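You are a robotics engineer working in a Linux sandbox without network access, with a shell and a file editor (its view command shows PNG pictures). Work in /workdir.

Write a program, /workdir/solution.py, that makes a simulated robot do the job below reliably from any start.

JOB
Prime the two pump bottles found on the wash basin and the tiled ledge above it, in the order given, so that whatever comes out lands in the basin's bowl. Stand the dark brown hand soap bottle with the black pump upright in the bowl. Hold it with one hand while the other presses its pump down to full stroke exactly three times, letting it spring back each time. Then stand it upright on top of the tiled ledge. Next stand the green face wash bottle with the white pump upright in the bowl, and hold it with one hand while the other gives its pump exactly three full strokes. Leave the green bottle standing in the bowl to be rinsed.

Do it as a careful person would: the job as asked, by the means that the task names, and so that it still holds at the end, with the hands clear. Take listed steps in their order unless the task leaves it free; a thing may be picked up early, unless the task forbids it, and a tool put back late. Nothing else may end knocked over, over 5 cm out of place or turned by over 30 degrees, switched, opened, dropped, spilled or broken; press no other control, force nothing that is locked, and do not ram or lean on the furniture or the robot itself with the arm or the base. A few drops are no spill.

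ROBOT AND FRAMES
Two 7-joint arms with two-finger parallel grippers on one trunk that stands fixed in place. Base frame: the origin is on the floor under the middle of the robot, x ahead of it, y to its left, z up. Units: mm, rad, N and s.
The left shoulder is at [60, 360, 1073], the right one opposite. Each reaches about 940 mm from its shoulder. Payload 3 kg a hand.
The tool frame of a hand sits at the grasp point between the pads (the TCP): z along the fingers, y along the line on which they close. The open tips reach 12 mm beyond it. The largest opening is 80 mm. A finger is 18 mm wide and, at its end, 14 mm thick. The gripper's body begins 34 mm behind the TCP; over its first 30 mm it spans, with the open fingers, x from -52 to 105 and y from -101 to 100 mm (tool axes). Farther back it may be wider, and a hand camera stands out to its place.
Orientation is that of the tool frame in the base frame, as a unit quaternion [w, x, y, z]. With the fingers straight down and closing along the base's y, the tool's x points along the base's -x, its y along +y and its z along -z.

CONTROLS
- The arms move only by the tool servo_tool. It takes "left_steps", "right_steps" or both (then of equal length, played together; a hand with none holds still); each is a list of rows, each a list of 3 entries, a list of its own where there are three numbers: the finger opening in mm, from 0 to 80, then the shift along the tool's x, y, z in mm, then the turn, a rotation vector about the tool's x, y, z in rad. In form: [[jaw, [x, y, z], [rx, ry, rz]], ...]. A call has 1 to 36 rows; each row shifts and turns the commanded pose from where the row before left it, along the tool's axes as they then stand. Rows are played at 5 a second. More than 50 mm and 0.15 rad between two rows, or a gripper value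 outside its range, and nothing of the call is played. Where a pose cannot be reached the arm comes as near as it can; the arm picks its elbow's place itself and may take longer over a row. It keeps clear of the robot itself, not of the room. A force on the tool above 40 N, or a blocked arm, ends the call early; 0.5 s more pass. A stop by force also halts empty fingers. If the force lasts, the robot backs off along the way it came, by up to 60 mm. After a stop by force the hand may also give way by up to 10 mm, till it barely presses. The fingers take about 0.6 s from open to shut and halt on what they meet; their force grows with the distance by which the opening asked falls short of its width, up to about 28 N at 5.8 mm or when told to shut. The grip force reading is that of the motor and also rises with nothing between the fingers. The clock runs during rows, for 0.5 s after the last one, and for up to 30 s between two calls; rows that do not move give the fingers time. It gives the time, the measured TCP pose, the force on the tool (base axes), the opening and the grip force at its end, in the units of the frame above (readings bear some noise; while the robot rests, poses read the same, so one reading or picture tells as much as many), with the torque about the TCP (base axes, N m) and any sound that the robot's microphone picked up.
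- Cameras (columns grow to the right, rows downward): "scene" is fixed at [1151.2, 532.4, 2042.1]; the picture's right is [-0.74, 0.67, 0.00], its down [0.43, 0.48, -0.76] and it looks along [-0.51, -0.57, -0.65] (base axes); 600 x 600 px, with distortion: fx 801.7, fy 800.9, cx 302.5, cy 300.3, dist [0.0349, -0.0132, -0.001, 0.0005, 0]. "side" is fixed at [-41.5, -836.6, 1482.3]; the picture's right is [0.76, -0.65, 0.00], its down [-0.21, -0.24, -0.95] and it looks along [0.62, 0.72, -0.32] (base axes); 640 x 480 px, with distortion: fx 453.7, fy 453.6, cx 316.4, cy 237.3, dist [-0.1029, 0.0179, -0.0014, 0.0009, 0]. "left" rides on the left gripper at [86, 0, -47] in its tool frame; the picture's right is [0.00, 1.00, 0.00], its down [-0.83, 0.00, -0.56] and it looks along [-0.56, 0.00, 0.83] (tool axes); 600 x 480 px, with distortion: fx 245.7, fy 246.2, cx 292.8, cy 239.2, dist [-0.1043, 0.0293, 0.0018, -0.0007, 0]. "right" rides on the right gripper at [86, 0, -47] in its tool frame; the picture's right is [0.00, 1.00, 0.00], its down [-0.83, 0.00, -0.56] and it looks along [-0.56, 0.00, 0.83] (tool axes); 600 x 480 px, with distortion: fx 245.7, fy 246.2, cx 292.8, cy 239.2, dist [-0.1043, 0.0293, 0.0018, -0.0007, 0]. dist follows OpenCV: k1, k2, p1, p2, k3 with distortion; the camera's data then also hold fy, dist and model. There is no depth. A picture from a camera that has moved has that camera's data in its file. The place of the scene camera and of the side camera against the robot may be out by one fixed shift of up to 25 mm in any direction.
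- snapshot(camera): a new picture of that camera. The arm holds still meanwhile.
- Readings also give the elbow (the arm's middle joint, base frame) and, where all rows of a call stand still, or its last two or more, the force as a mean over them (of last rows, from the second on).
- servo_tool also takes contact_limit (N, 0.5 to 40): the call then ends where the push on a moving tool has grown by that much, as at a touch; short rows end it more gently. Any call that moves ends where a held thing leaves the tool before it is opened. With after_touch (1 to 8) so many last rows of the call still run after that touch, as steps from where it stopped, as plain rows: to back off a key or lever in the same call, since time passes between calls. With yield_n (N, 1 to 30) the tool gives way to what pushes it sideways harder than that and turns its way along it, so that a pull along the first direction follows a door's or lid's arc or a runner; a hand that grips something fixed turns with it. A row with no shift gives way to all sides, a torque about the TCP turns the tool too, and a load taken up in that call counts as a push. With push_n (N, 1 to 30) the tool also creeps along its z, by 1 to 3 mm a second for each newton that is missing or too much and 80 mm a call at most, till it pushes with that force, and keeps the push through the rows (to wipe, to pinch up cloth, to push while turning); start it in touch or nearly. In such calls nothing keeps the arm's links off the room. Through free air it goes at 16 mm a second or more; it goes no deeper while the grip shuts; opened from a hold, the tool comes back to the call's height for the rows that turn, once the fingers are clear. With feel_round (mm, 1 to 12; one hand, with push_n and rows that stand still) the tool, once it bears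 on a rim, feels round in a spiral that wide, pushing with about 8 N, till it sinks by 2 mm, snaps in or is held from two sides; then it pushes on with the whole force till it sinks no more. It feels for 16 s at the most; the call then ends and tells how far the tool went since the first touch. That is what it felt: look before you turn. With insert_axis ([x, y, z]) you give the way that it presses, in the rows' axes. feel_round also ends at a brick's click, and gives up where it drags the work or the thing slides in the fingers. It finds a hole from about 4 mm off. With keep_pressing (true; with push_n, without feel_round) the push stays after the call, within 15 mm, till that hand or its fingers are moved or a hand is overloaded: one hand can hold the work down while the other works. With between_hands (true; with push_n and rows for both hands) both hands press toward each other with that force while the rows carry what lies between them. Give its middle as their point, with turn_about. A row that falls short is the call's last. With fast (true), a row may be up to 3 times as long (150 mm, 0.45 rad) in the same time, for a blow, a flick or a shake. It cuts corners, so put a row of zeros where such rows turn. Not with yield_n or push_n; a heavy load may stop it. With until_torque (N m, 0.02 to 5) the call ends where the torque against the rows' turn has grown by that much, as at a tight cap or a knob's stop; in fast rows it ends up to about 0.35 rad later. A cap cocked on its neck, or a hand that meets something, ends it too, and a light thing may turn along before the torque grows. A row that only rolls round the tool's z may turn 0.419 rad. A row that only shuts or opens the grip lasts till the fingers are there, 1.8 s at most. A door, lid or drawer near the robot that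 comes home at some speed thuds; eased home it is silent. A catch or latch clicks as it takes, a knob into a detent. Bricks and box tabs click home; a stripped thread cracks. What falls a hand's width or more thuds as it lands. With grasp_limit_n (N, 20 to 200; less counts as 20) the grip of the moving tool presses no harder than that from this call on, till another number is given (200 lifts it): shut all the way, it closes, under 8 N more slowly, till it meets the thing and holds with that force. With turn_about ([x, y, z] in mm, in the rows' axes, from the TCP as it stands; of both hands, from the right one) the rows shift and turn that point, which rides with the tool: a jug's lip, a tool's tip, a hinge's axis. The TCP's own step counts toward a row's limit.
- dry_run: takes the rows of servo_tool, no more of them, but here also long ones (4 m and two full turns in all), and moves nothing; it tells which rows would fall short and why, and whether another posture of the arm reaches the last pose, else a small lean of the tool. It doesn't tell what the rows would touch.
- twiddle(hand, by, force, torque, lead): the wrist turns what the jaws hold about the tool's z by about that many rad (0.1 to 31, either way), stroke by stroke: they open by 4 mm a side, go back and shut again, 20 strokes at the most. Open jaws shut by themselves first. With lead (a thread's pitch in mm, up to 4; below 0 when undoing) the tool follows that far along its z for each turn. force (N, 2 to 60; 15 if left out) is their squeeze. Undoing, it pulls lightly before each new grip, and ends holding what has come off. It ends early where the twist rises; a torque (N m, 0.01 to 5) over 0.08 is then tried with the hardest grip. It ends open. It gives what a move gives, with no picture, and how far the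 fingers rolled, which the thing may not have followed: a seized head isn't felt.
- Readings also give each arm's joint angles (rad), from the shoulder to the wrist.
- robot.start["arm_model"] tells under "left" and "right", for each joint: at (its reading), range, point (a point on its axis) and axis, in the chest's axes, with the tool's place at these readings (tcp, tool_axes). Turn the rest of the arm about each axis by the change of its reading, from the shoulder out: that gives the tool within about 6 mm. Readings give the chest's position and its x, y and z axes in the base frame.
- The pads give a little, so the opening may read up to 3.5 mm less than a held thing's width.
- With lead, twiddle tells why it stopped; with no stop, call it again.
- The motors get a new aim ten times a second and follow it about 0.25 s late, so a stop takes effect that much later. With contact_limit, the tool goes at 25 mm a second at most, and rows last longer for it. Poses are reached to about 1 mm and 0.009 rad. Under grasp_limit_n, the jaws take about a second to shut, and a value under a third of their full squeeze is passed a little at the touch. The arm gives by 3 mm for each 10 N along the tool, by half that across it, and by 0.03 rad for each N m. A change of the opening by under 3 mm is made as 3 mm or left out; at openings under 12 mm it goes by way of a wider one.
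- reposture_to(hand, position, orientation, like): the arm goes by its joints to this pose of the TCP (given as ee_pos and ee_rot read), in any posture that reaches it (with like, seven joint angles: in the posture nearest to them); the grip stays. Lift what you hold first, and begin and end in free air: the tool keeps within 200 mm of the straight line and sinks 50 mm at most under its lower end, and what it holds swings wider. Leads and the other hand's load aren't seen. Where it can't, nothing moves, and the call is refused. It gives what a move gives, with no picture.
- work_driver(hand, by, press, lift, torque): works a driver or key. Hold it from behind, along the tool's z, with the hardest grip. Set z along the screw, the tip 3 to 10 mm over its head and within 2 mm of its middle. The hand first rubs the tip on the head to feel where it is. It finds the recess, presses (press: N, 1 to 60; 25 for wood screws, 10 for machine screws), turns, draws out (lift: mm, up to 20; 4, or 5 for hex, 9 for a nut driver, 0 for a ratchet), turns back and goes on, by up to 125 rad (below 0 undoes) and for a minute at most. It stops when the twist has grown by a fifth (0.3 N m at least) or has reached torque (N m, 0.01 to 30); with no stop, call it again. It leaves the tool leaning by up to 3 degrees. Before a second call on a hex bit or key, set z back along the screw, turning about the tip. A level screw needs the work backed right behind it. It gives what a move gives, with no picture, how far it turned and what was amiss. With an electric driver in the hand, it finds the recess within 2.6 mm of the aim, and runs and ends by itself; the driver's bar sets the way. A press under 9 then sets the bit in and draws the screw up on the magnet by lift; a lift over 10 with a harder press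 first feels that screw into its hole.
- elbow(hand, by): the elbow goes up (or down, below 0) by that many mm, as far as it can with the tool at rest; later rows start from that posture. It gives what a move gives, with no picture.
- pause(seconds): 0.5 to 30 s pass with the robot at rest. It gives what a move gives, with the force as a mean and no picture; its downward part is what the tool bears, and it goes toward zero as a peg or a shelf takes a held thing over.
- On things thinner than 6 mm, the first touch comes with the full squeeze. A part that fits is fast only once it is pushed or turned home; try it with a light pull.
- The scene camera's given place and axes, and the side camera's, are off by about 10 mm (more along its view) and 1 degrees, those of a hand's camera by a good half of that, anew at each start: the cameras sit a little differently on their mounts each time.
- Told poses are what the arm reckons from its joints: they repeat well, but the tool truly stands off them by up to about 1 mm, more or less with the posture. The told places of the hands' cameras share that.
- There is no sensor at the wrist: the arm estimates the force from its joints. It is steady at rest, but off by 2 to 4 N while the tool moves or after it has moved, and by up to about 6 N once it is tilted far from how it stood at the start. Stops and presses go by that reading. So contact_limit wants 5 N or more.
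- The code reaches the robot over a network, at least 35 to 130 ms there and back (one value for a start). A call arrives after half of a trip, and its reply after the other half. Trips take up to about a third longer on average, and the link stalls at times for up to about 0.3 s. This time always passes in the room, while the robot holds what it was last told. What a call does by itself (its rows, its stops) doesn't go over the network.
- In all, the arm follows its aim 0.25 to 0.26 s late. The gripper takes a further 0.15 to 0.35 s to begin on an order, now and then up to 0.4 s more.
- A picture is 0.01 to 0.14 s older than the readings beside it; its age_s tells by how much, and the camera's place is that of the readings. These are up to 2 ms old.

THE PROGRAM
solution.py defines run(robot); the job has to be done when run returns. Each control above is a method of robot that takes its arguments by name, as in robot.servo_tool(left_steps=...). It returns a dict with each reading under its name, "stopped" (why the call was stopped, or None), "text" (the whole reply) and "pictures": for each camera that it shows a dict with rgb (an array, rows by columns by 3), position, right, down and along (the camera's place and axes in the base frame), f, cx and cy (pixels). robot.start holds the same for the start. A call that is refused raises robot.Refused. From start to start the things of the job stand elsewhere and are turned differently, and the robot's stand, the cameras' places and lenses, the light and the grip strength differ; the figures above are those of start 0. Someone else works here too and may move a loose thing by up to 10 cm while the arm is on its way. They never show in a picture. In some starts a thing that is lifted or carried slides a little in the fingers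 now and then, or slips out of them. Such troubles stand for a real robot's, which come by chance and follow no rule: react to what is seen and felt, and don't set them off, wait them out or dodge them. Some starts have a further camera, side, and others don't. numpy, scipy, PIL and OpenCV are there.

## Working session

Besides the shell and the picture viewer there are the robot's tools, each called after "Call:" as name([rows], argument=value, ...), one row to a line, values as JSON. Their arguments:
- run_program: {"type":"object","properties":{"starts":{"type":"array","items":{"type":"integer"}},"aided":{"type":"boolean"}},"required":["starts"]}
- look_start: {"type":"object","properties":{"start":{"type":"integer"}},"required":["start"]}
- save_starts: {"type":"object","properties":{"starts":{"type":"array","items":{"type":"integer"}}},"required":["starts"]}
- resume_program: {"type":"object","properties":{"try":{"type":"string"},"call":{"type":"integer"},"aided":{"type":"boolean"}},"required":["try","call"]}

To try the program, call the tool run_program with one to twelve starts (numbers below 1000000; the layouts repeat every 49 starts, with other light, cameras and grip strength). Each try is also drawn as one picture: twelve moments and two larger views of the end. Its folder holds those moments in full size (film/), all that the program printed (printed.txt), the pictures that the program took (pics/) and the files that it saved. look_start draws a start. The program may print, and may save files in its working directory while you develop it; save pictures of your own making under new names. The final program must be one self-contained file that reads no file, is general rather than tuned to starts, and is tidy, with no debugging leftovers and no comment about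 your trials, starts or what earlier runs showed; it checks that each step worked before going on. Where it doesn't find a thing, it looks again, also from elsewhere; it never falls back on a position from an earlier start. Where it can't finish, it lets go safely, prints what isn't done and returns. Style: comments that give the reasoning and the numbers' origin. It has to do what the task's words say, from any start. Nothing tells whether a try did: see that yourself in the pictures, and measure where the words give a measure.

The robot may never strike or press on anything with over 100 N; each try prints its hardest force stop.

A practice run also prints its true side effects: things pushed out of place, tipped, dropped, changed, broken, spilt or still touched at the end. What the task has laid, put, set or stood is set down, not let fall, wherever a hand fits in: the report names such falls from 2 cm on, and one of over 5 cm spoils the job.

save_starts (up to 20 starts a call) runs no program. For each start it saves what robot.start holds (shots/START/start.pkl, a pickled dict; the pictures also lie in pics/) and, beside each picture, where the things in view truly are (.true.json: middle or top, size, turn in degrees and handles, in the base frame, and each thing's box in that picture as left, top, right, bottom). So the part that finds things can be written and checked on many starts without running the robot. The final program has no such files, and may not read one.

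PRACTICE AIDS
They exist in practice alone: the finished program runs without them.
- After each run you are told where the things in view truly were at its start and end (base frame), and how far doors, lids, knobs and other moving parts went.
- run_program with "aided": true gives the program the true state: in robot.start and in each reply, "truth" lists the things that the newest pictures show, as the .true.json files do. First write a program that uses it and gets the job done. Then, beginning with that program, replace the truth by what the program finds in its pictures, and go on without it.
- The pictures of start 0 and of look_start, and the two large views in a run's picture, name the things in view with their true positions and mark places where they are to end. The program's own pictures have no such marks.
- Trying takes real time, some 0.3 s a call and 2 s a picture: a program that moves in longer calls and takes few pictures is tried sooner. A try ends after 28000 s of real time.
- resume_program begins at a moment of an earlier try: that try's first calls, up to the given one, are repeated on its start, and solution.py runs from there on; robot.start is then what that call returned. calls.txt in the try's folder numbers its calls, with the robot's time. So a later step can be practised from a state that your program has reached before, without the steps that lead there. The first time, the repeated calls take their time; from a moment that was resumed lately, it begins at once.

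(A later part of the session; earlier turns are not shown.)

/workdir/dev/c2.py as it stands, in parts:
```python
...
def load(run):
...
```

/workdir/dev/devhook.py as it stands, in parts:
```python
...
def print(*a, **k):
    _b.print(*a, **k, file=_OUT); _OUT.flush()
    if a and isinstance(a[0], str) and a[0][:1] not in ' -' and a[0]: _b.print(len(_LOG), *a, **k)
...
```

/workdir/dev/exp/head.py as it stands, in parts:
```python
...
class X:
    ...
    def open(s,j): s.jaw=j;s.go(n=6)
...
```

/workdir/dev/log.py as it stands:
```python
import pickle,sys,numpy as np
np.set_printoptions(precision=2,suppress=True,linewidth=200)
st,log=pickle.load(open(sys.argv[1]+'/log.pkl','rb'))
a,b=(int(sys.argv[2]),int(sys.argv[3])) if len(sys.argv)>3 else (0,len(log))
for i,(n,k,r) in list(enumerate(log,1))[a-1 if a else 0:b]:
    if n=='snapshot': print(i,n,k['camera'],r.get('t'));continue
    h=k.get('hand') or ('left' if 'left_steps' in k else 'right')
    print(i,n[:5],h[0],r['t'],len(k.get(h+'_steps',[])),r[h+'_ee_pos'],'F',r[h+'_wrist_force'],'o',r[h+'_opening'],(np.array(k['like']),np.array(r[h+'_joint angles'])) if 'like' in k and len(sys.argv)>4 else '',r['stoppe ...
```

Call:
run_program(starts=[214,215,216,217,218,219,220,221,222,223,224,225])

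```text
start 214: the program ran to its end; ended at 475 s after 214 calls; force stops 0; side effects: none; picture: runs/019_start214/film.png
truly, at the start (base frame, mm): hand soap bottle middle [678.0, 260.0, 949.0], turned -102.0 degrees; wash basin bowl top [460.0, 305.0, 766.0], turned -180.0 degrees; hand soap pump middle [676.0, 266.0, 1041.0], slid to -0.0 (shut 0.0, open 11.0); tiled ledge top [850.0, -50.0, 1195.0], turned -180.0 degrees; face wash bottle middle [862.0, 372.0, 1261.0], turned 34.0 degrees; face wash pump middle [865.0, 368.0, 1349.0], slid to -0.0 (shut 0.0, open 11.0); body oil cap middle [828.0, -358.0, 1311.0], turned -120.0 degrees; body oil bottle middle [828.0, -358.0, 1248.0], turned -120.0 degrees; deodorant cap middle [832.0, -298.0, 1306.0], turned -120.0 degrees; hair paste cap middle [832.0, -415.0, 1270.0], turned -120.0 degrees; deodorant stick middle [832.0, -298.0, 1245.0], turned -120.0 degrees; hair paste pot middle [832.0, -415.0, 1230.0], turned -120.0 degrees; face wipe pack middle [802.0, -513.0, 1209.0]; perfume cap middle [874.0, -378.0, 1341.0], turned -120.0 degrees; perfume bottle middle [874.0, -378.0, 1261.0], turned -120.0 degrees; black basket middle [874.0, -352.0, 1242.0], turned 180.0 degrees
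truly, at the end (base frame, mm): hand soap bottle middle [805.0, 7.0, 1264.0], turned -121.0 degrees; wash basin bowl top [460.0, 305.0, 766.0], turned -180.0 degrees; hand soap pump middle [806.0, 13.0, 1356.0], slid to -0.0 (shut 0.0, open 11.0); tiled ledge top [850.0, -50.0, 1195.0], turned -180.0 degrees; face wash bottle middle [472.0, 224.0, 833.0], turned 57.0 degrees; face wash pump middle [477.0, 221.0, 921.0], slid to -0.0 (shut 0.0, open 11.0)
truly, parts that move: hand soap pump slides from 0 (shut) to 11 (open) mm: -0 at the start, -0 to 11 on the way, -0 at the end; face wash pump slides from 0 (shut) to 11 (open) mm: -0 at the start, -0 to 11 on the way, -0 at the end; basin tap lever turns from 0 (shut) to 24 (open) degrees: -0 at the start, -0 to -0 on the way, -0 at the end; basin tap collar turns from -45 (shut) to 45 (open) degrees: 0 at the start, 0 to 0 on the way, 0 at the end; full flush key slides from 0 (shut) to 5 (open) mm: -0 at the start, -0 to -0 on the way, -0 at the end
22 Setback: the hand soap bottle isn't as it seemed from afar
30 Setback: no way was found to take the hand soap bottle
214 calls 214 cpu 130

start 215: the program ran to its end; ended at 553 s after 106 calls; force stops 0; side effects: none; picture: runs/019_start215/film.png
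truly, at the start (base frame, mm): hand soap bottle middle [638.0, 107.0, 949.0], turned -112.0 degrees; wash basin bowl top [410.0, 155.0, 766.0], turned 180.0 degrees; hand soap pump middle [638.0, 113.0, 1041.0], slid to -0.0 (shut 0.0, open 11.0); tiled ledge top [800.0, -200.0, 1195.0], turned 180.0 degrees; face wash bottle middle [784.0, 0.0, 1261.0], turned -160.0 degrees; face wash pump middle [782.0, 5.0, 1349.0], slid to -0.0 (shut 0.0, open 11.0)
truly, at the end (base frame, mm): hand soap bottle middle [629.0, 113.0, 949.0], turned -137.0 degrees; wash basin bowl top [410.0, 155.0, 766.0], turned 180.0 degrees; hand soap pump middle [631.0, 119.0, 1041.0], slid to -0.0 (shut 0.0, open 11.0); tiled ledge top [800.0, -200.0, 1195.0], turned 180.0 degrees; face wash bottle middle [784.0, 0.0, 1261.0], turned -160.0 degrees; face wash pump middle [782.0, 5.0, 1349.0], slid to -0.0 (shut 0.0, open 11.0)
truly, parts that move: hand soap pump slides from 0 (shut) to 11 (open) mm: -0 at the start, -0 to -0 on the way, -0 at the end; face wash pump slides from 0 (shut) to 11 (open) mm: -0 at the start, -0 to -0 on the way, -0 at the end; dental wall cabinet right door turns from 0 (shut) to 100 (open) degrees: 0 at the start, 0 to 0 on the way, 0 at the end; basin tap lever turns from 0 (shut) to 24 (open) degrees: -0 at the start, -0 to -0 on the way, -0 at the end; basin tap collar turns from -45 (shut) to 45 (open) degrees: 0 at the start, 0 to 0 on the way, -0 at the end
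4 Setback: the left arm strays from the posture that was foreseen
30 Setback: the hand soap bottle slid in the fingers
38 Setback: no way was found to take the hand soap bottle
42 Setback: no way was found to take the hand soap bottle
46 Setback: no way was found to take the hand soap bottle
50 Setback: no way was found to take the hand soap bottle
54 Setback: no way was found to take the hand soap bottle
58 Setback: no way was found to take the hand soap bottle
62 Setback: no way was found to take the hand soap bottle
66 Setback: no way was found to take the hand soap bottle
70 Setback: no way was found to take the hand soap bottle
74 Setback: no way was found to take the hand soap bottle
78 Setback: no way was found to take the hand soap bottle
82 Setback: no way was found to take the hand soap bottle
86 Setback: no way was found to take the hand soap bottle
90 Setback: no way was found to take the hand soap bottle
94 Setback: no way was found to take the hand soap bottle
98 Setback: no way was found to take the hand soap bottle
102 Setback: no way was found to take the hand soap bottle
106 Setback: no way was found to take the hand soap bottle
106 Giving up: there were too many setbacks.
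106 Not done: prime the hand soap in the bowl.
106 Not done: stand the hand soap on the ledge.
106 Not done: prime the face wash in the bowl.
106 Not done: leave the face wash standing in the bowl.
106 calls 106 cpu 516

start 216: the program ran to its end; ended at 449 s after 216 calls; force stops 0; side effects: none; picture: runs/019_start216/film.png
truly, at the start (base frame, mm): hand soap bottle middle [574.0, 106.0, 949.0], turned 155.0 degrees; wash basin bowl top [360.0, 205.0, 766.0], turned 180.0 degrees; hand soap pump middle [580.0, 106.0, 1041.0], slid to -0.0 (shut 0.0, open 11.0); tiled ledge top [750.0, -150.0, 1195.0], turned 180.0 degrees; face wash bottle middle [768.0, 124.0, 1261.0], turned 133.0 degrees; face wash pump middle [772.0, 127.0, 1349.0], slid to -0.0 (shut 0.0, open 11.0)
truly, at the end (base frame, mm): hand soap bottle middle [707.0, 422.0, 1264.0], turned 177.0 degrees; wash basin bowl top [360.0, 205.0, 766.0], turned 180.0 degrees; hand soap pump middle [712.0, 424.0, 1356.0], slid to -0.0 (shut 0.0, open 11.0); tiled ledge top [750.0, -150.0, 1195.0], turned 180.0 degrees; face wash bottle middle [320.0, 207.0, 833.0], turned -83.0 degrees; face wash pump middle [315.0, 206.0, 921.0], slid to -0.0 (shut 0.0, open 11.0)
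truly, parts that move: hand soap pump slides from 0 (shut) to 11 (open) mm: -0 at the start, -0 to 11 on the way, -0 at the end; face wash pump slides from 0 (shut) to 11 (open) mm: -0 at the start, -0 to 11 on the way, -0 at the end; dental wall cabinet right door turns from 0 (shut) to 100 (open) degrees: 0 at the start, 0 to 0 on the way, 0 at the end; basin tap lever turns from 0 (shut) to 24 (open) degrees: -0 at the start, -0 to -0 on the way, -0 at the end; basin tap collar turns from -45 (shut) to 45 (open) degrees: 0 at the start, 0 to 0 on the way, 0 at the end; full flush key slides from 0 (shut) to 5 (open) mm: -0 at the start, -0 to -0 on the way, -0 at the end; short flush key slides from 0 (shut) to 5 (open) mm: -0 at the start, -0 to -0 on the way, -0 at the end
4 Setback: the left arm strays from the posture that was foreseen
30 Setback: the hand soap bottle slid in the fingers
216 calls 216 cpu 101

start 217: the program ran to its end; ended at 396 s after 187 calls; force stops 0; side effects: none; picture: runs/019_start217/film.png
truly, at the start (base frame, mm): hand soap bottle middle [668.0, -169.0, 949.0], turned 106.0 degrees; wash basin bowl top [410.0, 55.0, 766.0], turned -180.0 degrees; hand soap pump middle [672.0, -174.0, 1041.0], slid to -0.0 (shut 0.0, open 11.0); tiled ledge top [800.0, -300.0, 1195.0], turned -180.0 degrees; face wash bottle middle [776.0, 1.0, 1261.0], turned -109.0 degrees; face wash pump middle [771.0, 3.0, 1349.0], slid to -0.0 (shut 0.0, open 11.0)
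truly, at the end (base frame, mm): hand soap bottle middle [756.0, 294.0, 1264.0], turned 101.0 degrees; wash basin bowl top [410.0, 55.0, 766.0], turned -180.0 degrees; hand soap pump middle [760.0, 289.0, 1356.0], slid to -0.0 (shut 0.0, open 11.0); tiled ledge top [800.0, -300.0, 1195.0], turned -180.0 degrees; face wash bottle middle [374.0, 56.0, 833.0], turned -48.0 degrees; face wash pump middle [370.0, 52.0, 921.0], slid to -0.0 (shut 0.0, open 11.0)
truly, parts that move: hand soap pump slides from 0 (shut) to 11 (open) mm: -0 at the start, -0 to 11 on the way, -0 at the end; face wash pump slides from 0 (shut) to 11 (open) mm: -0 at the start, -0 to 11 on the way, -0 at the end; basin tap lever turns from 0 (shut) to 24 (open) degrees: -0 at the start, -0 to -0 on the way, -0 at the end; basin tap collar turns from -45 (shut) to 45 (open) degrees: 0 at the start, 0 to 0 on the way, 0 at the end; full flush key slides from 0 (shut) to 5 (open) mm: -0 at the start, -0 to -0 on the way, -0 at the end; electric toothbrush power button slides from 0 (shut) to 3 (open) mm: -0 at the start, -0 to -0 on the way, -0 at the end
187 calls 187 cpu 95

start 218: the program ran to its end; ended at 421 s after 197 calls; force stops 0; side effects: none; picture: runs/019_start218/film.png
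truly, at the start (base frame, mm): hand soap bottle middle [673.0, -10.0, 949.0], turned 29.0 degrees; wash basin bowl top [460.0, 105.0, 766.0], turned -180.0 degrees; hand soap pump middle [670.0, -15.0, 1041.0], slid to -0.0 (shut 0.0, open 11.0); tiled ledge top [850.0, -250.0, 1195.0], turned -180.0 degrees; face wash bottle middle [841.0, 248.0, 1261.0], turned -87.0 degrees; face wash pump middle [836.0, 248.0, 1349.0], slid to -0.0 (shut 0.0, open 11.0)
truly, at the end (base frame, mm): hand soap bottle middle [806.0, -175.0, 1264.0], turned 62.0 degrees; wash basin bowl top [460.0, 105.0, 766.0], turned -180.0 degrees; hand soap pump middle [806.0, -181.0, 1356.0], slid to -0.0 (shut 0.0, open 11.0); tiled ledge top [850.0, -250.0, 1195.0], turned -180.0 degrees; face wash bottle middle [420.0, 106.0, 833.0], turned -25.0 degrees; face wash pump middle [418.0, 101.0, 921.0], slid to -0.0 (shut 0.0, open 11.0)
truly, parts that move: hand soap pump slides from 0 (shut) to 11 (open) mm: -0 at the start, -0 to 11 on the way, -0 at the end; face wash pump slides from 0 (shut) to 11 (open) mm: -0 at the start, -0 to 11 on the way, -0 at the end; vanity mirror glass turns from 0 (shut) to 50 (open) degrees: 0 at the start, 0 to 0 on the way, 0 at the end; full flush key slides from 0 (shut) to 5 (open) mm: -0 at the start, -0 to -0 on the way, -0 at the end; basin tap lever turns from 0 (shut) to 24 (open) degrees: -0 at the start, -0 to -0 on the way, -0 at the end; basin tap collar turns from -45 (shut) to 45 (open) degrees: 0 at the start, 0 to 0 on the way, 0 at the end; short flush key slides from 0 (shut) to 5 (open) mm: -0 at the start, -0 to -0 on the way, -0 at the end
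197 calls 197 cpu 93

start 219: the program ran to its end; ended at 419 s after 192 calls; force stops 1, the hardest at 40 N; side effects: none; picture: runs/019_start219/film.png
truly, at the start (base frame, mm): hand soap bottle middle [504.0, -380.0, 949.0], turned -37.0 degrees; wash basin bowl top [435.0, -145.0, 766.0], turned 135.0 degrees; hand soap pump middle [498.0, -379.0, 1041.0], slid to -0.0 (shut 0.0, open 11.0); tiled ledge top [460.0, -672.0, 1195.0], turned 135.0 degrees; face wash bottle middle [653.0, -492.0, 1261.0], turned -121.0 degrees; face wash pump middle [649.0, -489.0, 1349.0], slid to -0.0 (shut 0.0, open 11.0)
truly, at the end (base frame, mm): hand soap bottle middle [821.0, -245.0, 1264.0], turned 48.0 degrees; wash basin bowl top [435.0, -145.0, 766.0], turned 135.0 degrees; hand soap pump middle [819.0, -251.0, 1356.0], slid to -0.0 (shut 0.0, open 11.0); tiled ledge top [460.0, -672.0, 1195.0], turned 135.0 degrees; face wash bottle middle [386.0, -205.0, 833.0], turned -76.0 degrees; face wash pump middle [381.0, -206.0, 921.0], slid to -0.0 (shut 0.0, open 11.0); nose spray cap middle [553.0, -643.0, 1277.0], turned -170.0 degrees
truly, parts that move: hand soap pump slides from 0 (shut) to 11 (open) mm: -0 at the start, -0 to 11 on the way, -0 at the end; face wash pump slides from 0 (shut) to 11 (open) mm: -0 at the start, -0 to 11 on the way, -0 at the end; basin tap lever turns from 0 (shut) to 24 (open) degrees: -0 at the start, -0 to -0 on the way, -0 at the end; basin tap collar turns from -45 (shut) to 45 (open) degrees: 0 at the start, 0 to 0 on the way, 0 at the end
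192 calls 192 cpu 96

start 220: the program ran to its end; ended at 382 s after 188 calls; force stops 0; side effects: none; picture: runs/019_start220/film.png
truly, at the start (base frame, mm): hand soap bottle middle [563.0, 13.0, 949.0], turned -87.0 degrees; wash basin bowl top [360.0, 205.0, 766.0], turned 180.0 degrees; hand soap pump middle [560.0, 18.0, 1041.0], slid to -0.0 (shut 0.0, open 11.0); tiled ledge top [750.0, -150.0, 1195.0], turned 180.0 degrees; face wash bottle middle [727.0, 57.0, 1261.0], turned 90.0 degrees; face wash pump middle [732.0, 57.0, 1349.0], slid to -0.0 (shut 0.0, open 11.0)
truly, at the end (base frame, mm): hand soap bottle middle [704.0, 424.0, 1264.0], turned -38.0 degrees; wash basin bowl top [360.0, 205.0, 766.0], turned 180.0 degrees; hand soap pump middle [698.0, 425.0, 1356.0], slid to -0.0 (shut 0.0, open 11.0); tiled ledge top [750.0, -150.0, 1195.0], turned 180.0 degrees; face wash bottle middle [329.0, 260.0, 833.0], turned 143.0 degrees; face wash pump middle [333.0, 265.0, 921.0], slid to -0.0 (shut 0.0, open 11.0)
truly, parts that move: hand soap pump slides from 0 (shut) to 11 (open) mm: -0 at the start, -0 to 11 on the way, -0 at the end; face wash pump slides from 0 (shut) to 11 (open) mm: -0 at the start, -0 to 11 on the way, -0 at the end; dental wall cabinet right door turns from 0 (shut) to 100 (open) degrees: 0 at the start, 0 to 0 on the way, 0 at the end; basin tap lever turns from 0 (shut) to 24 (open) degrees: -0 at the start, -0 to -0 on the way, -0 at the end; basin tap collar turns from -45 (shut) to 45 (open) degrees: 0 at the start, 0 to 0 on the way, 0 at the end; full flush key slides from 0 (shut) to 5 (open) mm: -0 at the start, -0 to -0 on the way, -0 at the end; short flush key slides from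 0 (shut) to 5 (open) mm: -0 at the start, -0 to -0 on the way, -0 at the end
188 calls 188 cpu 86

start 221: the program ran to its end; ended at 412 s after 193 calls; force stops 1, the hardest at 40 N; side effects: none; picture: runs/019_start221/film.png
truly, at the start (base frame, mm): hand soap bottle middle [539.0, -303.0, 949.0], turned 117.0 degrees; wash basin bowl top [400.0, -110.0, 766.0], turned 135.0 degrees; hand soap pump middle [544.0, -307.0, 1041.0], slid to -0.0 (shut 0.0, open 11.0); tiled ledge top [424.0, -636.0, 1195.0], turned 135.0 degrees; face wash bottle middle [551.0, -483.0, 1261.0], turned 39.0 degrees; face wash pump middle [554.0, -487.0, 1349.0], slid to -0.0 (shut 0.0, open 11.0)
truly, at the end (base frame, mm): hand soap bottle middle [745.0, -254.0, 1264.0], turned 167.0 degrees; wash basin bowl top [400.0, -110.0, 766.0], turned 135.0 degrees; hand soap pump middle [751.0, -252.0, 1356.0], slid to -0.0 (shut 0.0, open 11.0); tiled ledge top [424.0, -636.0, 1195.0], turned 135.0 degrees; face wash bottle middle [355.0, -173.0, 833.0], turned -51.0 degrees; face wash pump middle [351.0, -176.0, 921.0], slid to -0.0 (shut 0.0, open 11.0); nose spray cap middle [518.0, -608.0, 1277.0], turned -170.0 degrees; nose spray bottle middle [518.0, -608.0, 1229.0], turned -170.0 degrees; hay fever tablet box middle [463.0, -699.0, 1283.0], turned -141.0 degrees; cotton pad box middle [449.0, -694.0, 1229.0], turned 133.0 degrees; deodorant cap middle [236.0, -799.0, 1306.0], turned -165.0 degrees
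truly, parts that move: hand soap pump slides from 0 (shut) to 11 (open) mm: -0 at the start, -0 to 11 on the way, -0 at the end; face wash pump slides from 0 (shut) to 11 (open) mm: -0 at the start, -0 to 11 on the way, -0 at the end; basin tap lever turns from 0 (shut) to 24 (open) degrees: -0 at the start, -0 to -0 on the way, -0 at the end; basin tap collar turns from -45 (shut) to 45 (open) degrees: 0 at the start, 0 to 0 on the way, 0 at the end; electric toothbrush power button slides from 0 (shut) to 3 (open) mm: -0 at the start, -0 to -0 on the way, -0 at the end
193 calls 193 cpu 98

start 222: the program ran to its end; ended at 386 s after 202 calls; force stops 0; side effects: none; picture: runs/019_start222/film.png
truly, at the start (base frame, mm): hand soap bottle middle [685.0, 313.0, 949.0], turned 29.0 degrees; wash basin bowl top [460.0, 405.0, 766.0], turned -180.0 degrees; hand soap pump middle [682.0, 308.0, 1041.0], slid to -0.0 (shut 0.0, open 11.0); tiled ledge top [850.0, 50.0, 1195.0], turned -180.0 degrees; face wash bottle middle [781.0, 473.0, 1261.0], turned -65.0 degrees; face wash pump middle [776.0, 471.0, 1349.0], slid to -0.0 (shut 0.0, open 11.0); face wipe pack middle [802.0, -413.0, 1209.0]; hair paste cap middle [832.0, -315.0, 1270.0], turned -120.0 degrees; hair paste pot middle [832.0, -315.0, 1230.0], turned -120.0 degrees; body oil cap middle [828.0, -258.0, 1311.0], turned -120.0 degrees; body oil bottle middle [828.0, -258.0, 1248.0], turned -120.0 degrees; deodorant cap middle [832.0, -198.0, 1306.0], turned -120.0 degrees; day tint tube middle [878.0, -332.0, 1253.0], turned -100.0 degrees; deodorant stick middle [832.0, -198.0, 1245.0], turned -120.0 degrees; perfume cap middle [874.0, -278.0, 1341.0], turned -120.0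 degrees; perfume bottle middle [874.0, -278.0, 1261.0], turned -120.0 degrees
truly, at the end (base frame, mm): hand soap bottle middle [807.0, 148.0, 1264.0], turned 36.0 degrees; wash basin bowl top [460.0, 405.0, 766.0], turned -180.0 degrees; hand soap pump middle [804.0, 142.0, 1356.0], slid to -0.0 (shut 0.0, open 11.0); tiled ledge top [850.0, 50.0, 1195.0], turned -180.0 degrees; face wash bottle middle [420.0, 409.0, 833.0], turned -76.0 degrees; face wash pump middle [415.0, 408.0, 921.0], slid to -0.0 (shut 0.0, open 11.0)
truly, parts that move: hand soap pump slides from 0 (shut) to 11 (open) mm: -0 at the start, -0 to 11 on the way, -0 at the end; face wash pump slides from 0 (shut) to 11 (open) mm: -0 at the start, -0 to 11 on the way, -0 at the end; basin tap lever turns from 0 (shut) to 24 (open) degrees: -0 at the start, -0 to -0 on the way, -0 at the end; basin tap collar turns from -45 (shut) to 45 (open) degrees: 0 at the start, 0 to 0 on the way, 0 at the end; full flush key slides from 0 (shut) to 5 (open) mm: -0 at the start, -0 to -0 on the way, -0 at the end; short flush key slides from 0 (shut) to 5 (open) mm: -0 at the start, -0 to -0 on the way, -0 at the end
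202 calls 202 cpu 70

start 223: the program ran to its end; ended at 447 s after 199 calls; force stops 1, the hardest at 40 N; side effects: none; picture: runs/019_start223/film.png
truly, at the start (base frame, mm): hand soap bottle middle [644.0, -2.0, 949.0], turned -122.0 degrees; wash basin bowl top [410.0, 155.0, 766.0], turned -180.0 degrees; hand soap pump middle [644.0, 4.0, 1041.0], slid to -0.0 (shut 0.0, open 11.0); tiled ledge top [800.0, -200.0, 1195.0], turned -180.0 degrees; face wash bottle middle [776.0, 74.0, 1261.0], turned -45.0 degrees; face wash pump middle [772.0, 70.0, 1349.0], slid to -0.0 (shut 0.0, open 11.0)
truly, at the end (base frame, mm): hand soap bottle middle [772.0, -147.0, 1264.0], turned -131.0 degrees; wash basin bowl top [410.0, 155.0, 766.0], turned -180.0 degrees; hand soap pump middle [773.0, -140.0, 1356.0], slid to -0.0 (shut 0.0, open 11.0); face wash bottle middle [381.0, 214.0, 833.0], turned -121.0 degrees; face wash pump middle [376.0, 217.0, 921.0], slid to -0.0 (shut 0.0, open 11.0)
truly, parts that move: hand soap pump slides from 0 (shut) to 11 (open) mm: -0 at the start, -0 to 11 on the way, -0 at the end; face wash pump slides from 0 (shut) to 11 (open) mm: -0 at the start, -0 to 11 on the way, -0 at the end; dental wall cabinet right door turns from 0 (shut) to 100 (open) degrees: 0 at the start, 0 to 0 on the way, 0 at the end; vanity mirror glass turns from 0 (shut) to 50 (open) degrees: 0 at the start, 0 to 0 on the way, 0 at the end; basin tap lever turns from 0 (shut) to 24 (open) degrees: -0 at the start, -0 to -0 on the way, -0 at the end; basin tap collar turns from -45 (shut) to 45 (open) degrees: 0 at the start, 0 to 0 on the way, 0 at the end; full flush key slides from 0 (shut) to 5 (open) mm: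 -0 at the start, -0 to -0 on the way, -0 at the end; short flush key slides from 0 (shut) to 5 (open) mm: -0 at the start, -0 to -0 on the way, -0 at the end
17 Setback: the right arm strays from the posture that was foreseen
199 calls 199 cpu 122

start 224: the program ran to its end; ended at 441 s after 218 calls; force stops 1, the hardest at 40 N; side effects: none; picture: runs/019_start224/film.png
truly, at the start (base frame, mm): hand soap bottle middle [605.0, -70.0, 949.0], turned -28.0 degrees; wash basin bowl top [360.0, 155.0, 766.0], turned -180.0 degrees; hand soap pump middle [599.0, -70.0, 1041.0], slid to -0.0 (shut 0.0, open 11.0); tiled ledge top [750.0, -200.0, 1195.0], turned -180.0 degrees; face wash bottle middle [710.0, 102.0, 1261.0], turned 98.0 degrees; face wash pump middle [715.0, 103.0, 1349.0], slid to -0.0 (shut 0.0, open 11.0)
truly, at the end (base frame, mm): hand soap bottle middle [721.0, -145.0, 1264.0], turned 72.0 degrees; wash basin bowl top [360.0, 155.0, 766.0], turned -180.0 degrees; hand soap pump middle [722.0, -151.0, 1356.0], slid to -0.0 (shut 0.0, open 11.0); tiled ledge top [750.0, -200.0, 1195.0], turned -180.0 degrees; face wash bottle middle [371.0, 233.0, 833.0], turned 124.0 degrees; face wash pump middle [375.0, 236.0, 921.0], slid to -0.0 (shut 0.0, open 11.0)
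truly, parts that move: hand soap pump slides from 0 (shut) to 11 (open) mm: -0 at the start, -0 to 11 on the way, -0 at the end; face wash pump slides from 0 (shut) to 11 (open) mm: -0 at the start, -0 to 11 on the way, -0 at the end; dental wall cabinet right door turns from 0 (shut) to 100 (open) degrees: 0 at the start, 0 to 0 on the way, 0 at the end; basin tap lever turns from 0 (shut) to 24 (open) degrees: -0 at the start, -0 to -0 on the way, -0 at the end; basin tap collar turns from -45 (shut) to 45 (open) degrees: 0 at the start, 0 to 0 on the way, 0 at the end; full flush key slides from 0 (shut) to 5 (open) mm: -0 at the start, -0 to -0 on the way, -0 at the end; short flush key slides from 0 (shut) to 5 (open) mm: -0 at the start, -0 to -0 on the way, -0 at the end
218 calls 218 cpu 105

start 225: the program ran to its end; ended at 442 s after 221 calls; force stops 0; side effects: none; picture: runs/019_start225/film.png
truly, at the start (base frame, mm): hand soap bottle middle [622.0, 87.0, 949.0], turned 128.0 degrees; wash basin bowl top [410.0, 205.0, 766.0], turned -180.0 degrees; hand soap pump middle [628.0, 84.0, 1041.0], slid to -0.0 (shut 0.0, open 11.0); tiled ledge top [800.0, -150.0, 1195.0], turned -180.0 degrees; face wash bottle middle [733.0, 351.0, 1261.0], turned -150.0 degrees; face wash pump middle [730.0, 356.0, 1349.0], slid to -0.0 (shut 0.0, open 11.0); deodorant cap middle [782.0, -398.0, 1306.0], turned -120.0 degrees; deodorant stick middle [782.0, -398.0, 1245.0], turned -120.0 degrees; body oil cap middle [778.0, -458.0, 1311.0], turned -120.0 degrees; body oil bottle middle [778.0, -458.0, 1248.0], turned -120.0 degrees; serum bottle middle [822.0, -376.0, 1265.0], turned -120.0 degrees; serum cap middle [822.0, -376.0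, 1348.0], turned -120.0 degrees; hair paste cap middle [782.0, -515.0, 1270.0], turned -120.0 degrees; black basket middle [824.0, -452.0, 1242.0], turned 180.0 degrees; perfume cap middle [824.0, -478.0, 1341.0], turned -120.0 degrees; perfume bottle middle [824.0, -478.0, 1261.0], turned -120.0 degrees
truly, at the end (base frame, mm): hand soap bottle middle [756.0, 43.0, 1264.0], turned 173.0 degrees; wash basin bowl top [410.0, 205.0, 766.0], turned -180.0 degrees; hand soap pump middle [762.0, 45.0, 1356.0], slid to -0.0 (shut 0.0, open 11.0); tiled ledge top [800.0, -150.0, 1195.0], turned -180.0 degrees; face wash bottle middle [374.0, 201.0, 833.0], turned -59.0 degrees; face wash pump middle [369.0, 198.0, 921.0], slid to -0.0 (shut 0.0, open 11.0)
truly, parts that move: hand soap pump slides from 0 (shut) to 11 (open) mm: -0 at the start, -0 to 11 on the way, -0 at the end; face wash pump slides from 0 (shut) to 11 (open) mm: -0 at the start, -0 to 11 on the way, -0 at the end; basin tap lever turns from 0 (shut) to 24 (open) degrees: -0 at the start, -0 to -0 on the way, -0 at the end; basin tap collar turns from -45 (shut) to 45 (open) degrees: 0 at the start, 0 to 0 on the way, 0 at the end; full flush key slides from 0 (shut) to 5 (open) mm: -0 at the start, -0 to -0 on the way, -0 at the end; dental wall cabinet right door turns from 0 (shut) to 100 (open) degrees: 0 at the start, 0 to 0 on the way, 0 at the end; short flush key slides from 0 (shut) to 5 (open) mm: -0 at the start, -0 to -0 on the way, -0 at the end
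109 Setback: the hand soap bottle slid in the fingers
221 calls 221 cpu 105
```

```bash
cd /workdir; grep -v "^    try\|^    fit face" runs/019_start215/trace.txt | head -40 | cut -c1-200; python3 dev/log.py runs/019_start215 16 34 | cut -c1-200; for s in 219 221 223 224; do grep -h "push" runs/019_start$s/trace.txt | cut -c1-180; echo; done
```

```text
  room [('sc', 43, 0), ('ri', 69, 16), ('le', 76, 16), ('si', 34, 0)]
    fit hand soap  4437 746:q1.08/931,1,-5 869:q1.06/1353,7,70 1074:q0.99/1043,1,-5 1379:q1.06/916,2,-5
-- move hand soap right m109 (225,-49,1014 b40 t50 top) (-31,54,901 b40 t50 top) 28.2
  stage right off 0.01 merit 60
    fit hand soap  4016 274:q0.99/2010,12,-180 1075:q1.00/1026,0,-5 1380:q1.06/937,1,-5
    fit hand soap  2114 216:q1.00/2123,7,-5
    fit hand soap  2977 175:q1.01/2958,0,0
  grip right 38.0 28.1 36.1 [1.3, 0.6, -0.5] [1.2 1.  0. ]
  lifted 23.9
  down stopped in row 8 (ri 32.3 23.9
  sunk stopped in row 7 (ri 20.1
Setback: the hand soap bottle slid in the fingers
    fit hand soap  4339 747:q1.08/885,8,-20 869:q0.99/1332,8,90 1075:q1.04/1021,10,-25 1380:q1.07/933,6,-20
  SPARE
Setback: no way was found to take the hand soap bottle
    fit hand soap  4424 741:q1.06/909,3,-20 867:q1.02/1332,4,90 1071:q0.97/1108,1,-15 1373:q1.08/954,2,-15
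  SPARE
Setback: no way was found to take the hand soap bottle
    fit hand soap  4382 739:q1.06/876,1,0 866:q1.01/1346,5,100 1070:q0.98/1084,1,0 1371:q1.08/959,1,0
  SPARE
Setback: no way was found to take the hand soap bottle
    fit hand soap  4393 739:q1.05/903,1,0 866:q1.01/1337,5,105 1069:q0.98/1089,1,0 1370:q1.08/952,1,0
  SPARE
Setback: no way was found to take the hand soap bottle
    fit hand soap  4405 738:q1.06/890,1,0 866:q1.00/1352,5,95 1069:q0.98/1070,2,0 1370:q1.08/979,0,0
  SPARE
Setback: no way was found to take the hand soap bottle
    fit hand soap  4432 738:q1.05/905,0,0 866:q1.01/1336,5,105 1069:q0.98/1085,2,0 1369:q1.09/982,0,0
  SPARE
Setback: no way was found to take the hand soap bottle
    fit hand soap  4411 738:q1.05/901,1,0 866:q1.01/1337,5,105 1069:q0.98/1087,2,0 1370:q1.07/979,1,0
  SPARE
Setback: no way was found to take the hand soap bottle
    fit hand soap  4413 738:q1.05/901,1,0 866:q1.02/1323,5,110 1069:q0.98/1073,1,0 1370:q1.07/992,1,0
  SPARE
Setback: no way was found to take the hand soap bottle
    fit hand soap  4416 738:q1.05/902,1,0 866:q1.02/1323,5,110 1069:q0.98/1072,2,0 1370:q1.08/988,1,0
  SPARE
Setback: no way was found to take the hand soap bottle
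    fit hand soap  4419 738:q1.05/899,1,0 866:q1.01/1352,5,95 1069:q0.98/1063,2,0 1370:q1.09/978,0,0
16 snapshot scene None
17 snapshot side None
18 servo r 59.2 4 [594.3, 70.3, 1078.8] F [1.0, 1.8, 1.0] o 37.7  
19 snapshot right None
20 servo r 60.6 3 [625.0, 94.5, 1036.4] F [1.8, 1.3, -0.3] o 37.7  
21 snapshot right None
22 servo r 62.1 4 [637.9, 106.8, 1014.3] F [1.1, 0.4, -1.1] o 37.7  
23 servo r 64.3 6 [637.8, 106.6, 1014.2] F [1.3, 0.6, -0.5] o 28.1  
24 servo r 66.0 6 [636.4, 105.8, 1053.5] F [1.4, 2.4, -1.5] o 23.9  
25 servo r 66.8 1 [636.7, 105.9, 1054.2] F [1.3, 2.8, -1.2] o 23.9  
26 servo r 67.5 1 [637.5, 106.7, 1054.6] F [1.5, 1.9, -1.4] o 23.9  
27 servo r 69.7 23 [637.5, 107.8, 1046.5] F [2.0, 2.2, 3.3] o 23.9  stopped in row 8 (right hand): the force on the tool changed by as much as was asked; the commanded pose now lies on the row's line,
28 servo r 72.2 6 [637.4, 107.6, 1046.6] F [1.9, 2.5, 1.1] o 37.9  
29 servo r 74.1 9 [637.8, 107.6, 1034.3] F [0.7, 2.4, 3.2] o 38.1  stopped in row 7 (right hand): the force on the tool changed by as much as was asked; the commanded pose now lies on the row's line, 
30 servo r 75.8 6 [637.8, 107.1, 1034.5] F [1.1, 3.2, 4.3] o 38.1  
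31 servo r 78.0 8 [569.7, 92.4, 1134.7] F [0.2, 1.4, 0.2] o 37.9  
32 servo r 82.9 18 [81.0, 270.3, 1243.4] F [0.5, 0.5, 0.1] o 79.9  
33 servo r 85.3 9 [39.1, 154.2, 1355.7] F [-0.1, 1.2, 1.7] o 79.9  
34 servo r 89.7 19 [232.2, -360.0, 1403.6] F [1.6, 1.5, 3.3] o 79.9  
    push 17.9 -0.8     push 22.8 -1.7     push 28.1 -1.8 
    push 20.8 -0.7     push 24.4 -1.7     push 29.1 -1.7 
    push 20.4 -0.5     push 24.9 -1.7     push 29.4 -1.8 
    push 19.1 0.6     push 24.0 -0.4     push 31.0 -0.5 
    push 20.4 0.3     push 14.1 4.1 stopped in row 2 (right hand): the force on the tool passed its limit at 40 N (the readings are from after the stop); the commanded pose is now 
    push 23.7 0.3     push 28.6 -0.5     push 31.7 -0.5 

    push 19.7 0.8     push 22.3 -0.0     push 30.0 -0.2 
    push 21.9 1.1     push 25.7 -0.3     push 30.4 -0.3 
    push 21.4 0.9     push 27.6 -0.0     push 30.3 -0.1 
    push 19.0 1.1     push 25.1 -0.1     push 27.2 -0.1 
    push 22.0 0.8     push 14.4 4.6 stopped in row 2 (right hand): the force on the tool passed its limit at 40 N (the readings are from after the stop); the commanded pose is now 
    push 21.4 1.1     push 25.0 0.0     push 30.8 0.0 

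    push 13.6 -0.8     push 18.9 -1.3     push 27.5 -1.5 
    push 16.4 -1.0     push 22.0 -1.4 
    push 16.1 -1.1     push 23.2 -1.2 
    push 17.6 -0.3     push 23.6 -0.3 
    push 11.9 4.0 stopped in row 2 (left hand): the force on the tool passed its limit at 40 N (the readings are from after the stop); the commanded pose is now the measured one
    push 18.9 -0.2     push 26.9 -0.4 

    push 14.7 1.2     push 16.8 -0.5     push 22.1 -0.9 
    push 15.5 1.3     push 18.6 -0.6     push 20.7 -0.8 
    push 17.8 1.1     push 20.2 -0.4     push 23.6 -0.6 
    push 17.0 -0.2     push 24.0 -0.4 
    push 12.1 3.3 stopped in row 2 (left hand): the force on the tool passed its limit at 40 N (the readings are from after the stop); the commanded pose is now the measured one
    push 17.6 -0.3     push 23.5 -0.4 
```

View /workdir/runs/019_start215/film.png

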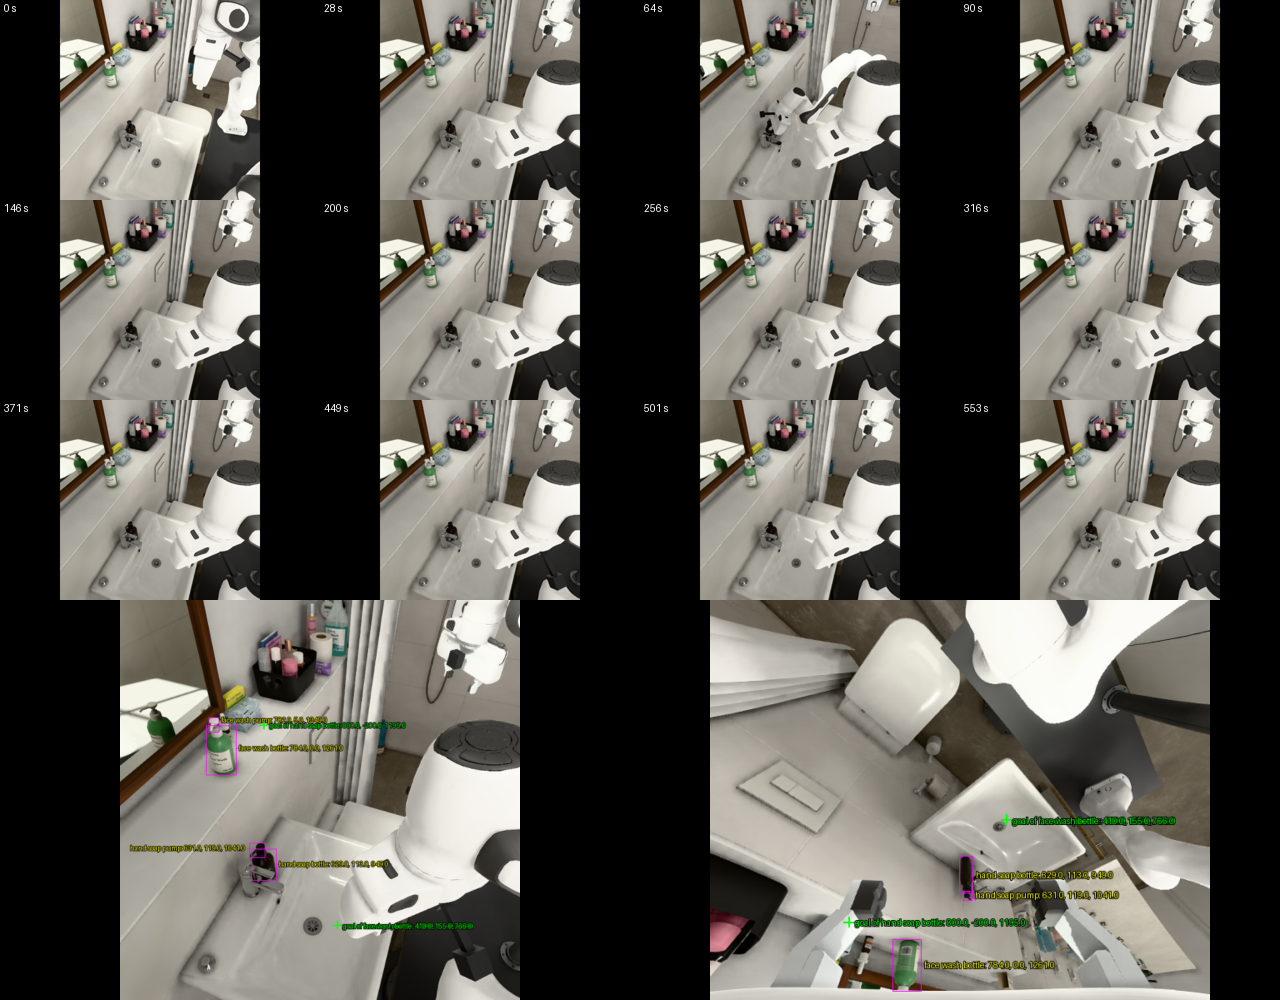

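```bash
cd /workdir; python3 - <<'E'
import pickle,numpy as np
np.set_printoptions(precision=1,suppress=True,linewidth=200)
for r in ('019_start223','019_start224','019_start219','016_start203','016_start206'):
    st,log=pickle.load(open(f'runs/{r}/log.pkl','rb'))
    for i,(n,k,x) in enumerate(log):
        if x.get('stopped') and '40 N' in x['stopped']:
            h='left' if 'left_steps' in k else 'right';o='left' if h=='right' else 'right'
            print(r,i+1,x['text'][:700] if r.endswith('223') else '')
            for j in range(i-7,i+4):
                n,k,x=log[j];print('  ',j+1,n[:5],x['t'],len(k.get(h+'_steps',[])),x[h+'_ee_pos'],x[h+'_wrist_force'],'|',x[o+'_ee_pos'],x[o+'_wrist_force'],x[o+'_opening'],'STOP' if x['stopped'] else '',x.get('sound') or '')
E
```

```text
019_start223 179 t: 405.6
left_ee_pos: [382.9, 213.2, 931.5]
left_ee_rot: [0.0, 0.822, -0.57, 0.001]
left_wrist_force: [-1.5, 1.5, 11.3]
left_wrist_torque: [0.12, -0.04, -0.03]
left_opening: 1.4
left_grasp_force: 1.9
left_joint angles: [1.543, -0.831, -1.234, 2.768, -0.974, 0.998, -3.234]
left_elbow: [131.9, 576.9, 1306.2]
right_ee_pos: [382.3, 210.4, 891.2]
right_ee_rot: [-0.41, 0.588, -0.492, -0.493]
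right_wrist_force: [0.0, 0.4, -2.3]
right_wrist_torque: [0.08, -0.03, 0.03]
right_opening: 27.8
right_grasp_force: 35.2
right_joint angles: [0.754, 0.55, 0.122, 2.079, 2.086, 1.047, -2.723]
right_elbow: [225.0, -192.2, 1299.7]
left joints allow a turn about the tool's z of: [0.524, -5.934]
chest position: [-0.
   172 servo 394.3 6 [381.7, 213.8, 946.4] [-0.7, -0.5, 0.6] | [382.6, 210.5, 891.1] [-0.2, 0.0, -1.8] 28.0  
   173 servo 396.5 8 [382.6, 214.2, 928.6] [-2.6, 2.8, 14.7] | [382.7, 210.4, 891.1] [0.8, -0.1, -1.8] 28.0  
   174 servo 397.5 2 [382.7, 214.1, 927.2] [-3.4, 3.7, 18.2] | [382.7, 210.4, 891.1] [1.6, 0.1, -1.8] 28.0  
   175 servo 398.5 2 [382.8, 214.0, 927.2] [-4.6, 4.8, 24.2] | [382.7, 210.3, 891.2] [2.0, 0.0, -1.8] 28.0  
   176 servo 400.7 8 [382.5, 214.0, 946.8] [-0.3, 0.2, -0.6] | [382.3, 210.6, 891.1] [-1.1, 0.2, -2.1] 28.0  
   177 pause 402.3 0 [382.5, 214.0, 946.8] [-0.4, 0.3, -0.6] | [382.3, 210.6, 891.2] [-1.4, 0.4, -2.3] 28.0  
   178 servo 404.4 8 [382.8, 213.7, 928.6] [-2.9, 2.5, 16.2] | [382.5, 210.3, 891.2] [-0.2, -0.1, -2.2] 28.0  
   179 servo 405.6 2 [382.9, 213.2, 931.5] [-1.5, 1.5, 11.3] | [382.3, 210.4, 891.2] [0.0, 0.4, -2.3] 27.8 STOP 
   180 servo 407.7 7 [382.0, 213.9, 951.7] [0.6, -1.1, 0.2] | [382.4, 210.4, 891.2] [-1.4, 0.9, -2.2] 27.8  
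   181 pause 409.3 0 [382.0, 213.8, 951.7] [0.6, -1.3, -0.1] | [382.4, 210.4, 891.2] [-1.4, 1.0, -2.2] 27.8  
   182 servo 411.9 10 [381.9, 213.8, 928.2] [-3.7, 3.6, 16.1] | [382.5, 210.3, 891.2] [0.6, 0.9, -2.0] 27.8  
019_start224 198 
   191 servo 393.7 6 [371.7, 233.6, 946.3] [-0.3, 0.4, -0.6] | [370.8, 230.7, 891.1] [-2.3, -3.2, -0.5] 27.7  
   192 servo 395.9 8 [371.8, 233.7, 929.0] [-2.1, 2.2, 13.9] | [370.7, 230.7, 891.1] [-1.6, -2.9, -0.4] 27.7  
   193 servo 396.8 2 [372.0, 233.3, 927.3] [-3.2, 2.7, 16.4] | [370.8, 230.7, 891.1] [-0.9, -2.4, -0.4] 27.7  
   194 servo 397.8 2 [372.0, 233.3, 927.1] [-5.6, 4.3, 23.4] | [370.8, 230.7, 891.1] [-0.6, -3.0, -0.5] 27.7  
   195 servo 399.9 8 [371.3, 235.1, 947.7] [0.0, 2.1, -1.3] | [370.8, 230.7, 891.1] [-2.3, -3.2, 0.5] 27.7  
   196 pause 401.4 0 [371.3, 235.1, 947.7] [-0.1, 2.3, -1.2] | [370.8, 230.7, 891.1] [-2.3, -3.7, 0.3] 27.7  
   197 servo 403.8 9 [371.7, 234.5, 928.7] [-3.5, 3.5, 14.5] | [370.9, 230.6, 891.2] [-0.5, -3.5, 0.4] 27.7  
   198 servo 404.9 2 [371.5, 234.3, 930.8] [-1.5, 1.8, 10.9] | [371.0, 230.4, 891.4] [-1.9, -3.9, 2.2] 27.7 STOP 
   199 servo 406.9 7 [372.1, 234.6, 951.6] [0.8, 1.9, -0.4] | [370.8, 230.6, 891.3] [-2.6, -3.4, 1.2] 27.7  
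   200 pause 408.4 0 [372.0, 234.6, 951.4] [0.9, 2.1, -0.6] | [370.8, 230.6, 891.3] [-2.8, -3.4, 1.2] 27.7  
   201 servo 411.0 10 [371.6, 234.3, 928.7] [-0.6, 5.6, 14.6] | [370.8, 230.3, 891.4] [-2.7, -4.5, 1.6] 27.7  
019_start219 171 
   164 servo 369.2 2 [387.5, -203.7, 928.1] [-1.5, -2.6, 19.8] | [388.7, -202.1, 891.8] [4.2, -1.4, 4.5] 28.4  
   165 servo 370.3 2 [387.5, -203.8, 927.1] [-2.3, -3.7, 24.7] | [388.7, -202.1, 891.8] [4.5, -1.5, 4.5] 28.4  
   166 servo 371.3 2 [387.8, -203.8, 927.0] [-2.9, -4.8, 31.7] | [388.9, -202.1, 891.8] [5.0, -1.9, 4.4] 28.4  
   167 servo 373.6 8 [385.4, -204.8, 944.4] [0.6, 0.3, -0.3] | [388.0, -202.2, 892.0] [2.4, 0.5, 4.5] 28.4  
   168 pause 375.2 0 [385.5, -204.7, 944.4] [0.5, 0.4, -0.1] | [388.0, -202.2, 892.0] [2.3, 0.4, 4.5] 28.4  
   169 servo 377.3 7 [386.5, -204.4, 929.8] [-2.1, -4.9, 17.3] | [388.5, -201.6, 891.9] [3.8, 0.9, 4.2] 28.4  
   170 servo 378.3 2 [386.9, -204.5, 927.8] [-4.2, -4.9, 20.3] | [388.7, -201.7, 891.9] [4.4, 0.1, 4.1] 28.4  
   171 servo 379.4 2 [386.9, -204.2, 931.6] [-0.7, -0.9, 14.0] | [388.9, -201.7, 891.9] [2.5, -1.3, 3.9] 28.4 STOP 
   172 servo 381.3 6 [386.1, -204.3, 951.5] [0.6, 0.6, -3.3] | [388.6, -201.6, 891.9] [0.8, -0.2, 3.7] 28.4  
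   173 pause 382.9 0 [386.1, -204.2, 951.4] [0.6, 0.7, -3.3] | [388.7, -201.6, 891.9] [0.9, -0.1, 3.7] 28.4  
   174 servo 385.5 10 [386.5, -204.2, 929.8] [1.9, -2.4, 17.0] | [388.7, -201.7, 891.8] [2.3, -1.0, 3.4] 28.4  
016_start203 180 
   173 servo 377.4 2 [331.6, 208.0, 929.6] [-3.0, -2.0, 28.7] | [331.5, 204.1, 891.9] [1.6, 0.9, 2.2] 28.1  
   174 servo 379.5 7 [330.0, 208.2, 949.2] [0.6, -0.9, 0.0] | [331.7, 204.2, 891.9] [1.5, 1.1, 2.1] 28.1  
   175 pause 381.1 0 [330.0, 208.3, 949.2] [0.4, -0.9, -0.2] | [331.7, 204.2, 891.9] [1.3, 0.9, 2.1] 28.1  
   176 servo 383.5 9 [331.5, 208.1, 929.8] [-6.5, -0.1, 26.3] | [331.8, 204.1, 891.9] [2.7, 0.8, 2.2] 28.1  
   177 servo 384.3 1 [331.5, 208.1, 929.7] [-8.5, -0.6, 31.9] | [331.8, 204.1, 891.9] [3.6, 1.1, 2.1] 28.1  
   178 servo 386.3 7 [331.2, 207.7, 948.5] [0.4, -1.3, -0.2] | [331.5, 204.2, 891.9] [1.7, 0.5, 2.2] 28.1  
   179 pause 387.9 0 [331.0, 207.5, 948.4] [0.4, -1.2, 0.0] | [331.6, 204.2, 891.9] [1.2, 0.5, 2.3] 28.1  
   180 servo 390.5 9 [331.7, 207.4, 933.1] [-3.1, -1.5, 13.2] | [331.8, 204.2, 892.0] [2.1, 1.9, 1.7] 28.1 STOP 
   181 servo 392.3 6 [331.2, 207.2, 953.9] [0.1, -1.0, -1.2] | [331.6, 204.2, 891.9] [0.9, 0.7, 1.7] 28.1  
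   182 pause 393.9 0 [331.4, 207.3, 953.8] [0.1, -1.0, -1.1] | [331.7, 204.2, 891.9] [1.0, 0.9, 1.6] 28.1  
   183 servo 395.6 5 [304.2, 227.1, 1037.7] [0.0, -1.1, -1.1] | [331.7, 204.2, 891.9] [1.2, 1.1, 1.2] 28.1  
016_start206 61 
   54 servo 125.1 0 [231.5, 359.6, 1404.2] [-0.4, -0.6, 0.2] | [382.7, 305.3, 899.2] [4.3, -1.8, 3.2] 27.3  
   55 servo 128.0 11 [122.1, 464.8, 1535.6] [-1.0, -0.8, 0.9] | [382.6, 305.1, 899.2] [4.1, -2.5, 3.7] 27.3  
   56 servo 130.4 9 [281.7, 552.9, 1430.3] [-1.5, 0.1, 0.3] | [382.5, 305.2, 899.2] [2.2, -1.8, 2.3] 27.3  
   57 servo 134.1 15 [357.9, 323.8, 1087.1] [-0.4, 0.7, 0.5] | [382.7, 305.3, 899.1] [3.3, -1.8, 2.7] 27.3  
   58 servo 135.9 5 [383.5, 306.3, 995.0] [-1.1, -0.1, 1.5] | [382.7, 305.4, 899.1] [3.1, -1.7, 3.0] 27.3  
   59 servo 137.7 6 [382.0, 308.2, 954.5] [-0.4, -0.8, 1.5] | [382.6, 305.2, 899.1] [3.6, -1.8, 3.4] 27.3  
   60 servo 140.1 9 [382.9, 307.5, 935.1] [-2.6, 0.6, 16.2] | [383.0, 305.2, 899.4] [5.2, -2.2, 3.4] 27.3  
   61 servo 141.3 2 [383.3, 307.3, 937.3] [-1.5, 0.2, 11.8] | [383.0, 305.1, 899.4] [3.9, -0.5, 3.3] 27.3 STOP 
   62 servo 143.3 7 [382.2, 309.2, 959.5] [-0.2, -1.1, -1.3] | [382.9, 305.1, 899.4] [3.9, -1.2, 3.8] 27.3  
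   63 pause 144.9 0 [382.2, 309.2, 959.7] [-0.1, -1.2, -1.2] | [383.0, 305.1, 899.4] [3.6, -1.8, 3.8] 27.3  
   64 servo 147.5 10 [382.3, 308.1, 935.7] [-0.8, 2.2, 15.3] | [383.0, 304.9, 899.5] [3.5, -1.7, 3.8] 27.3  
```

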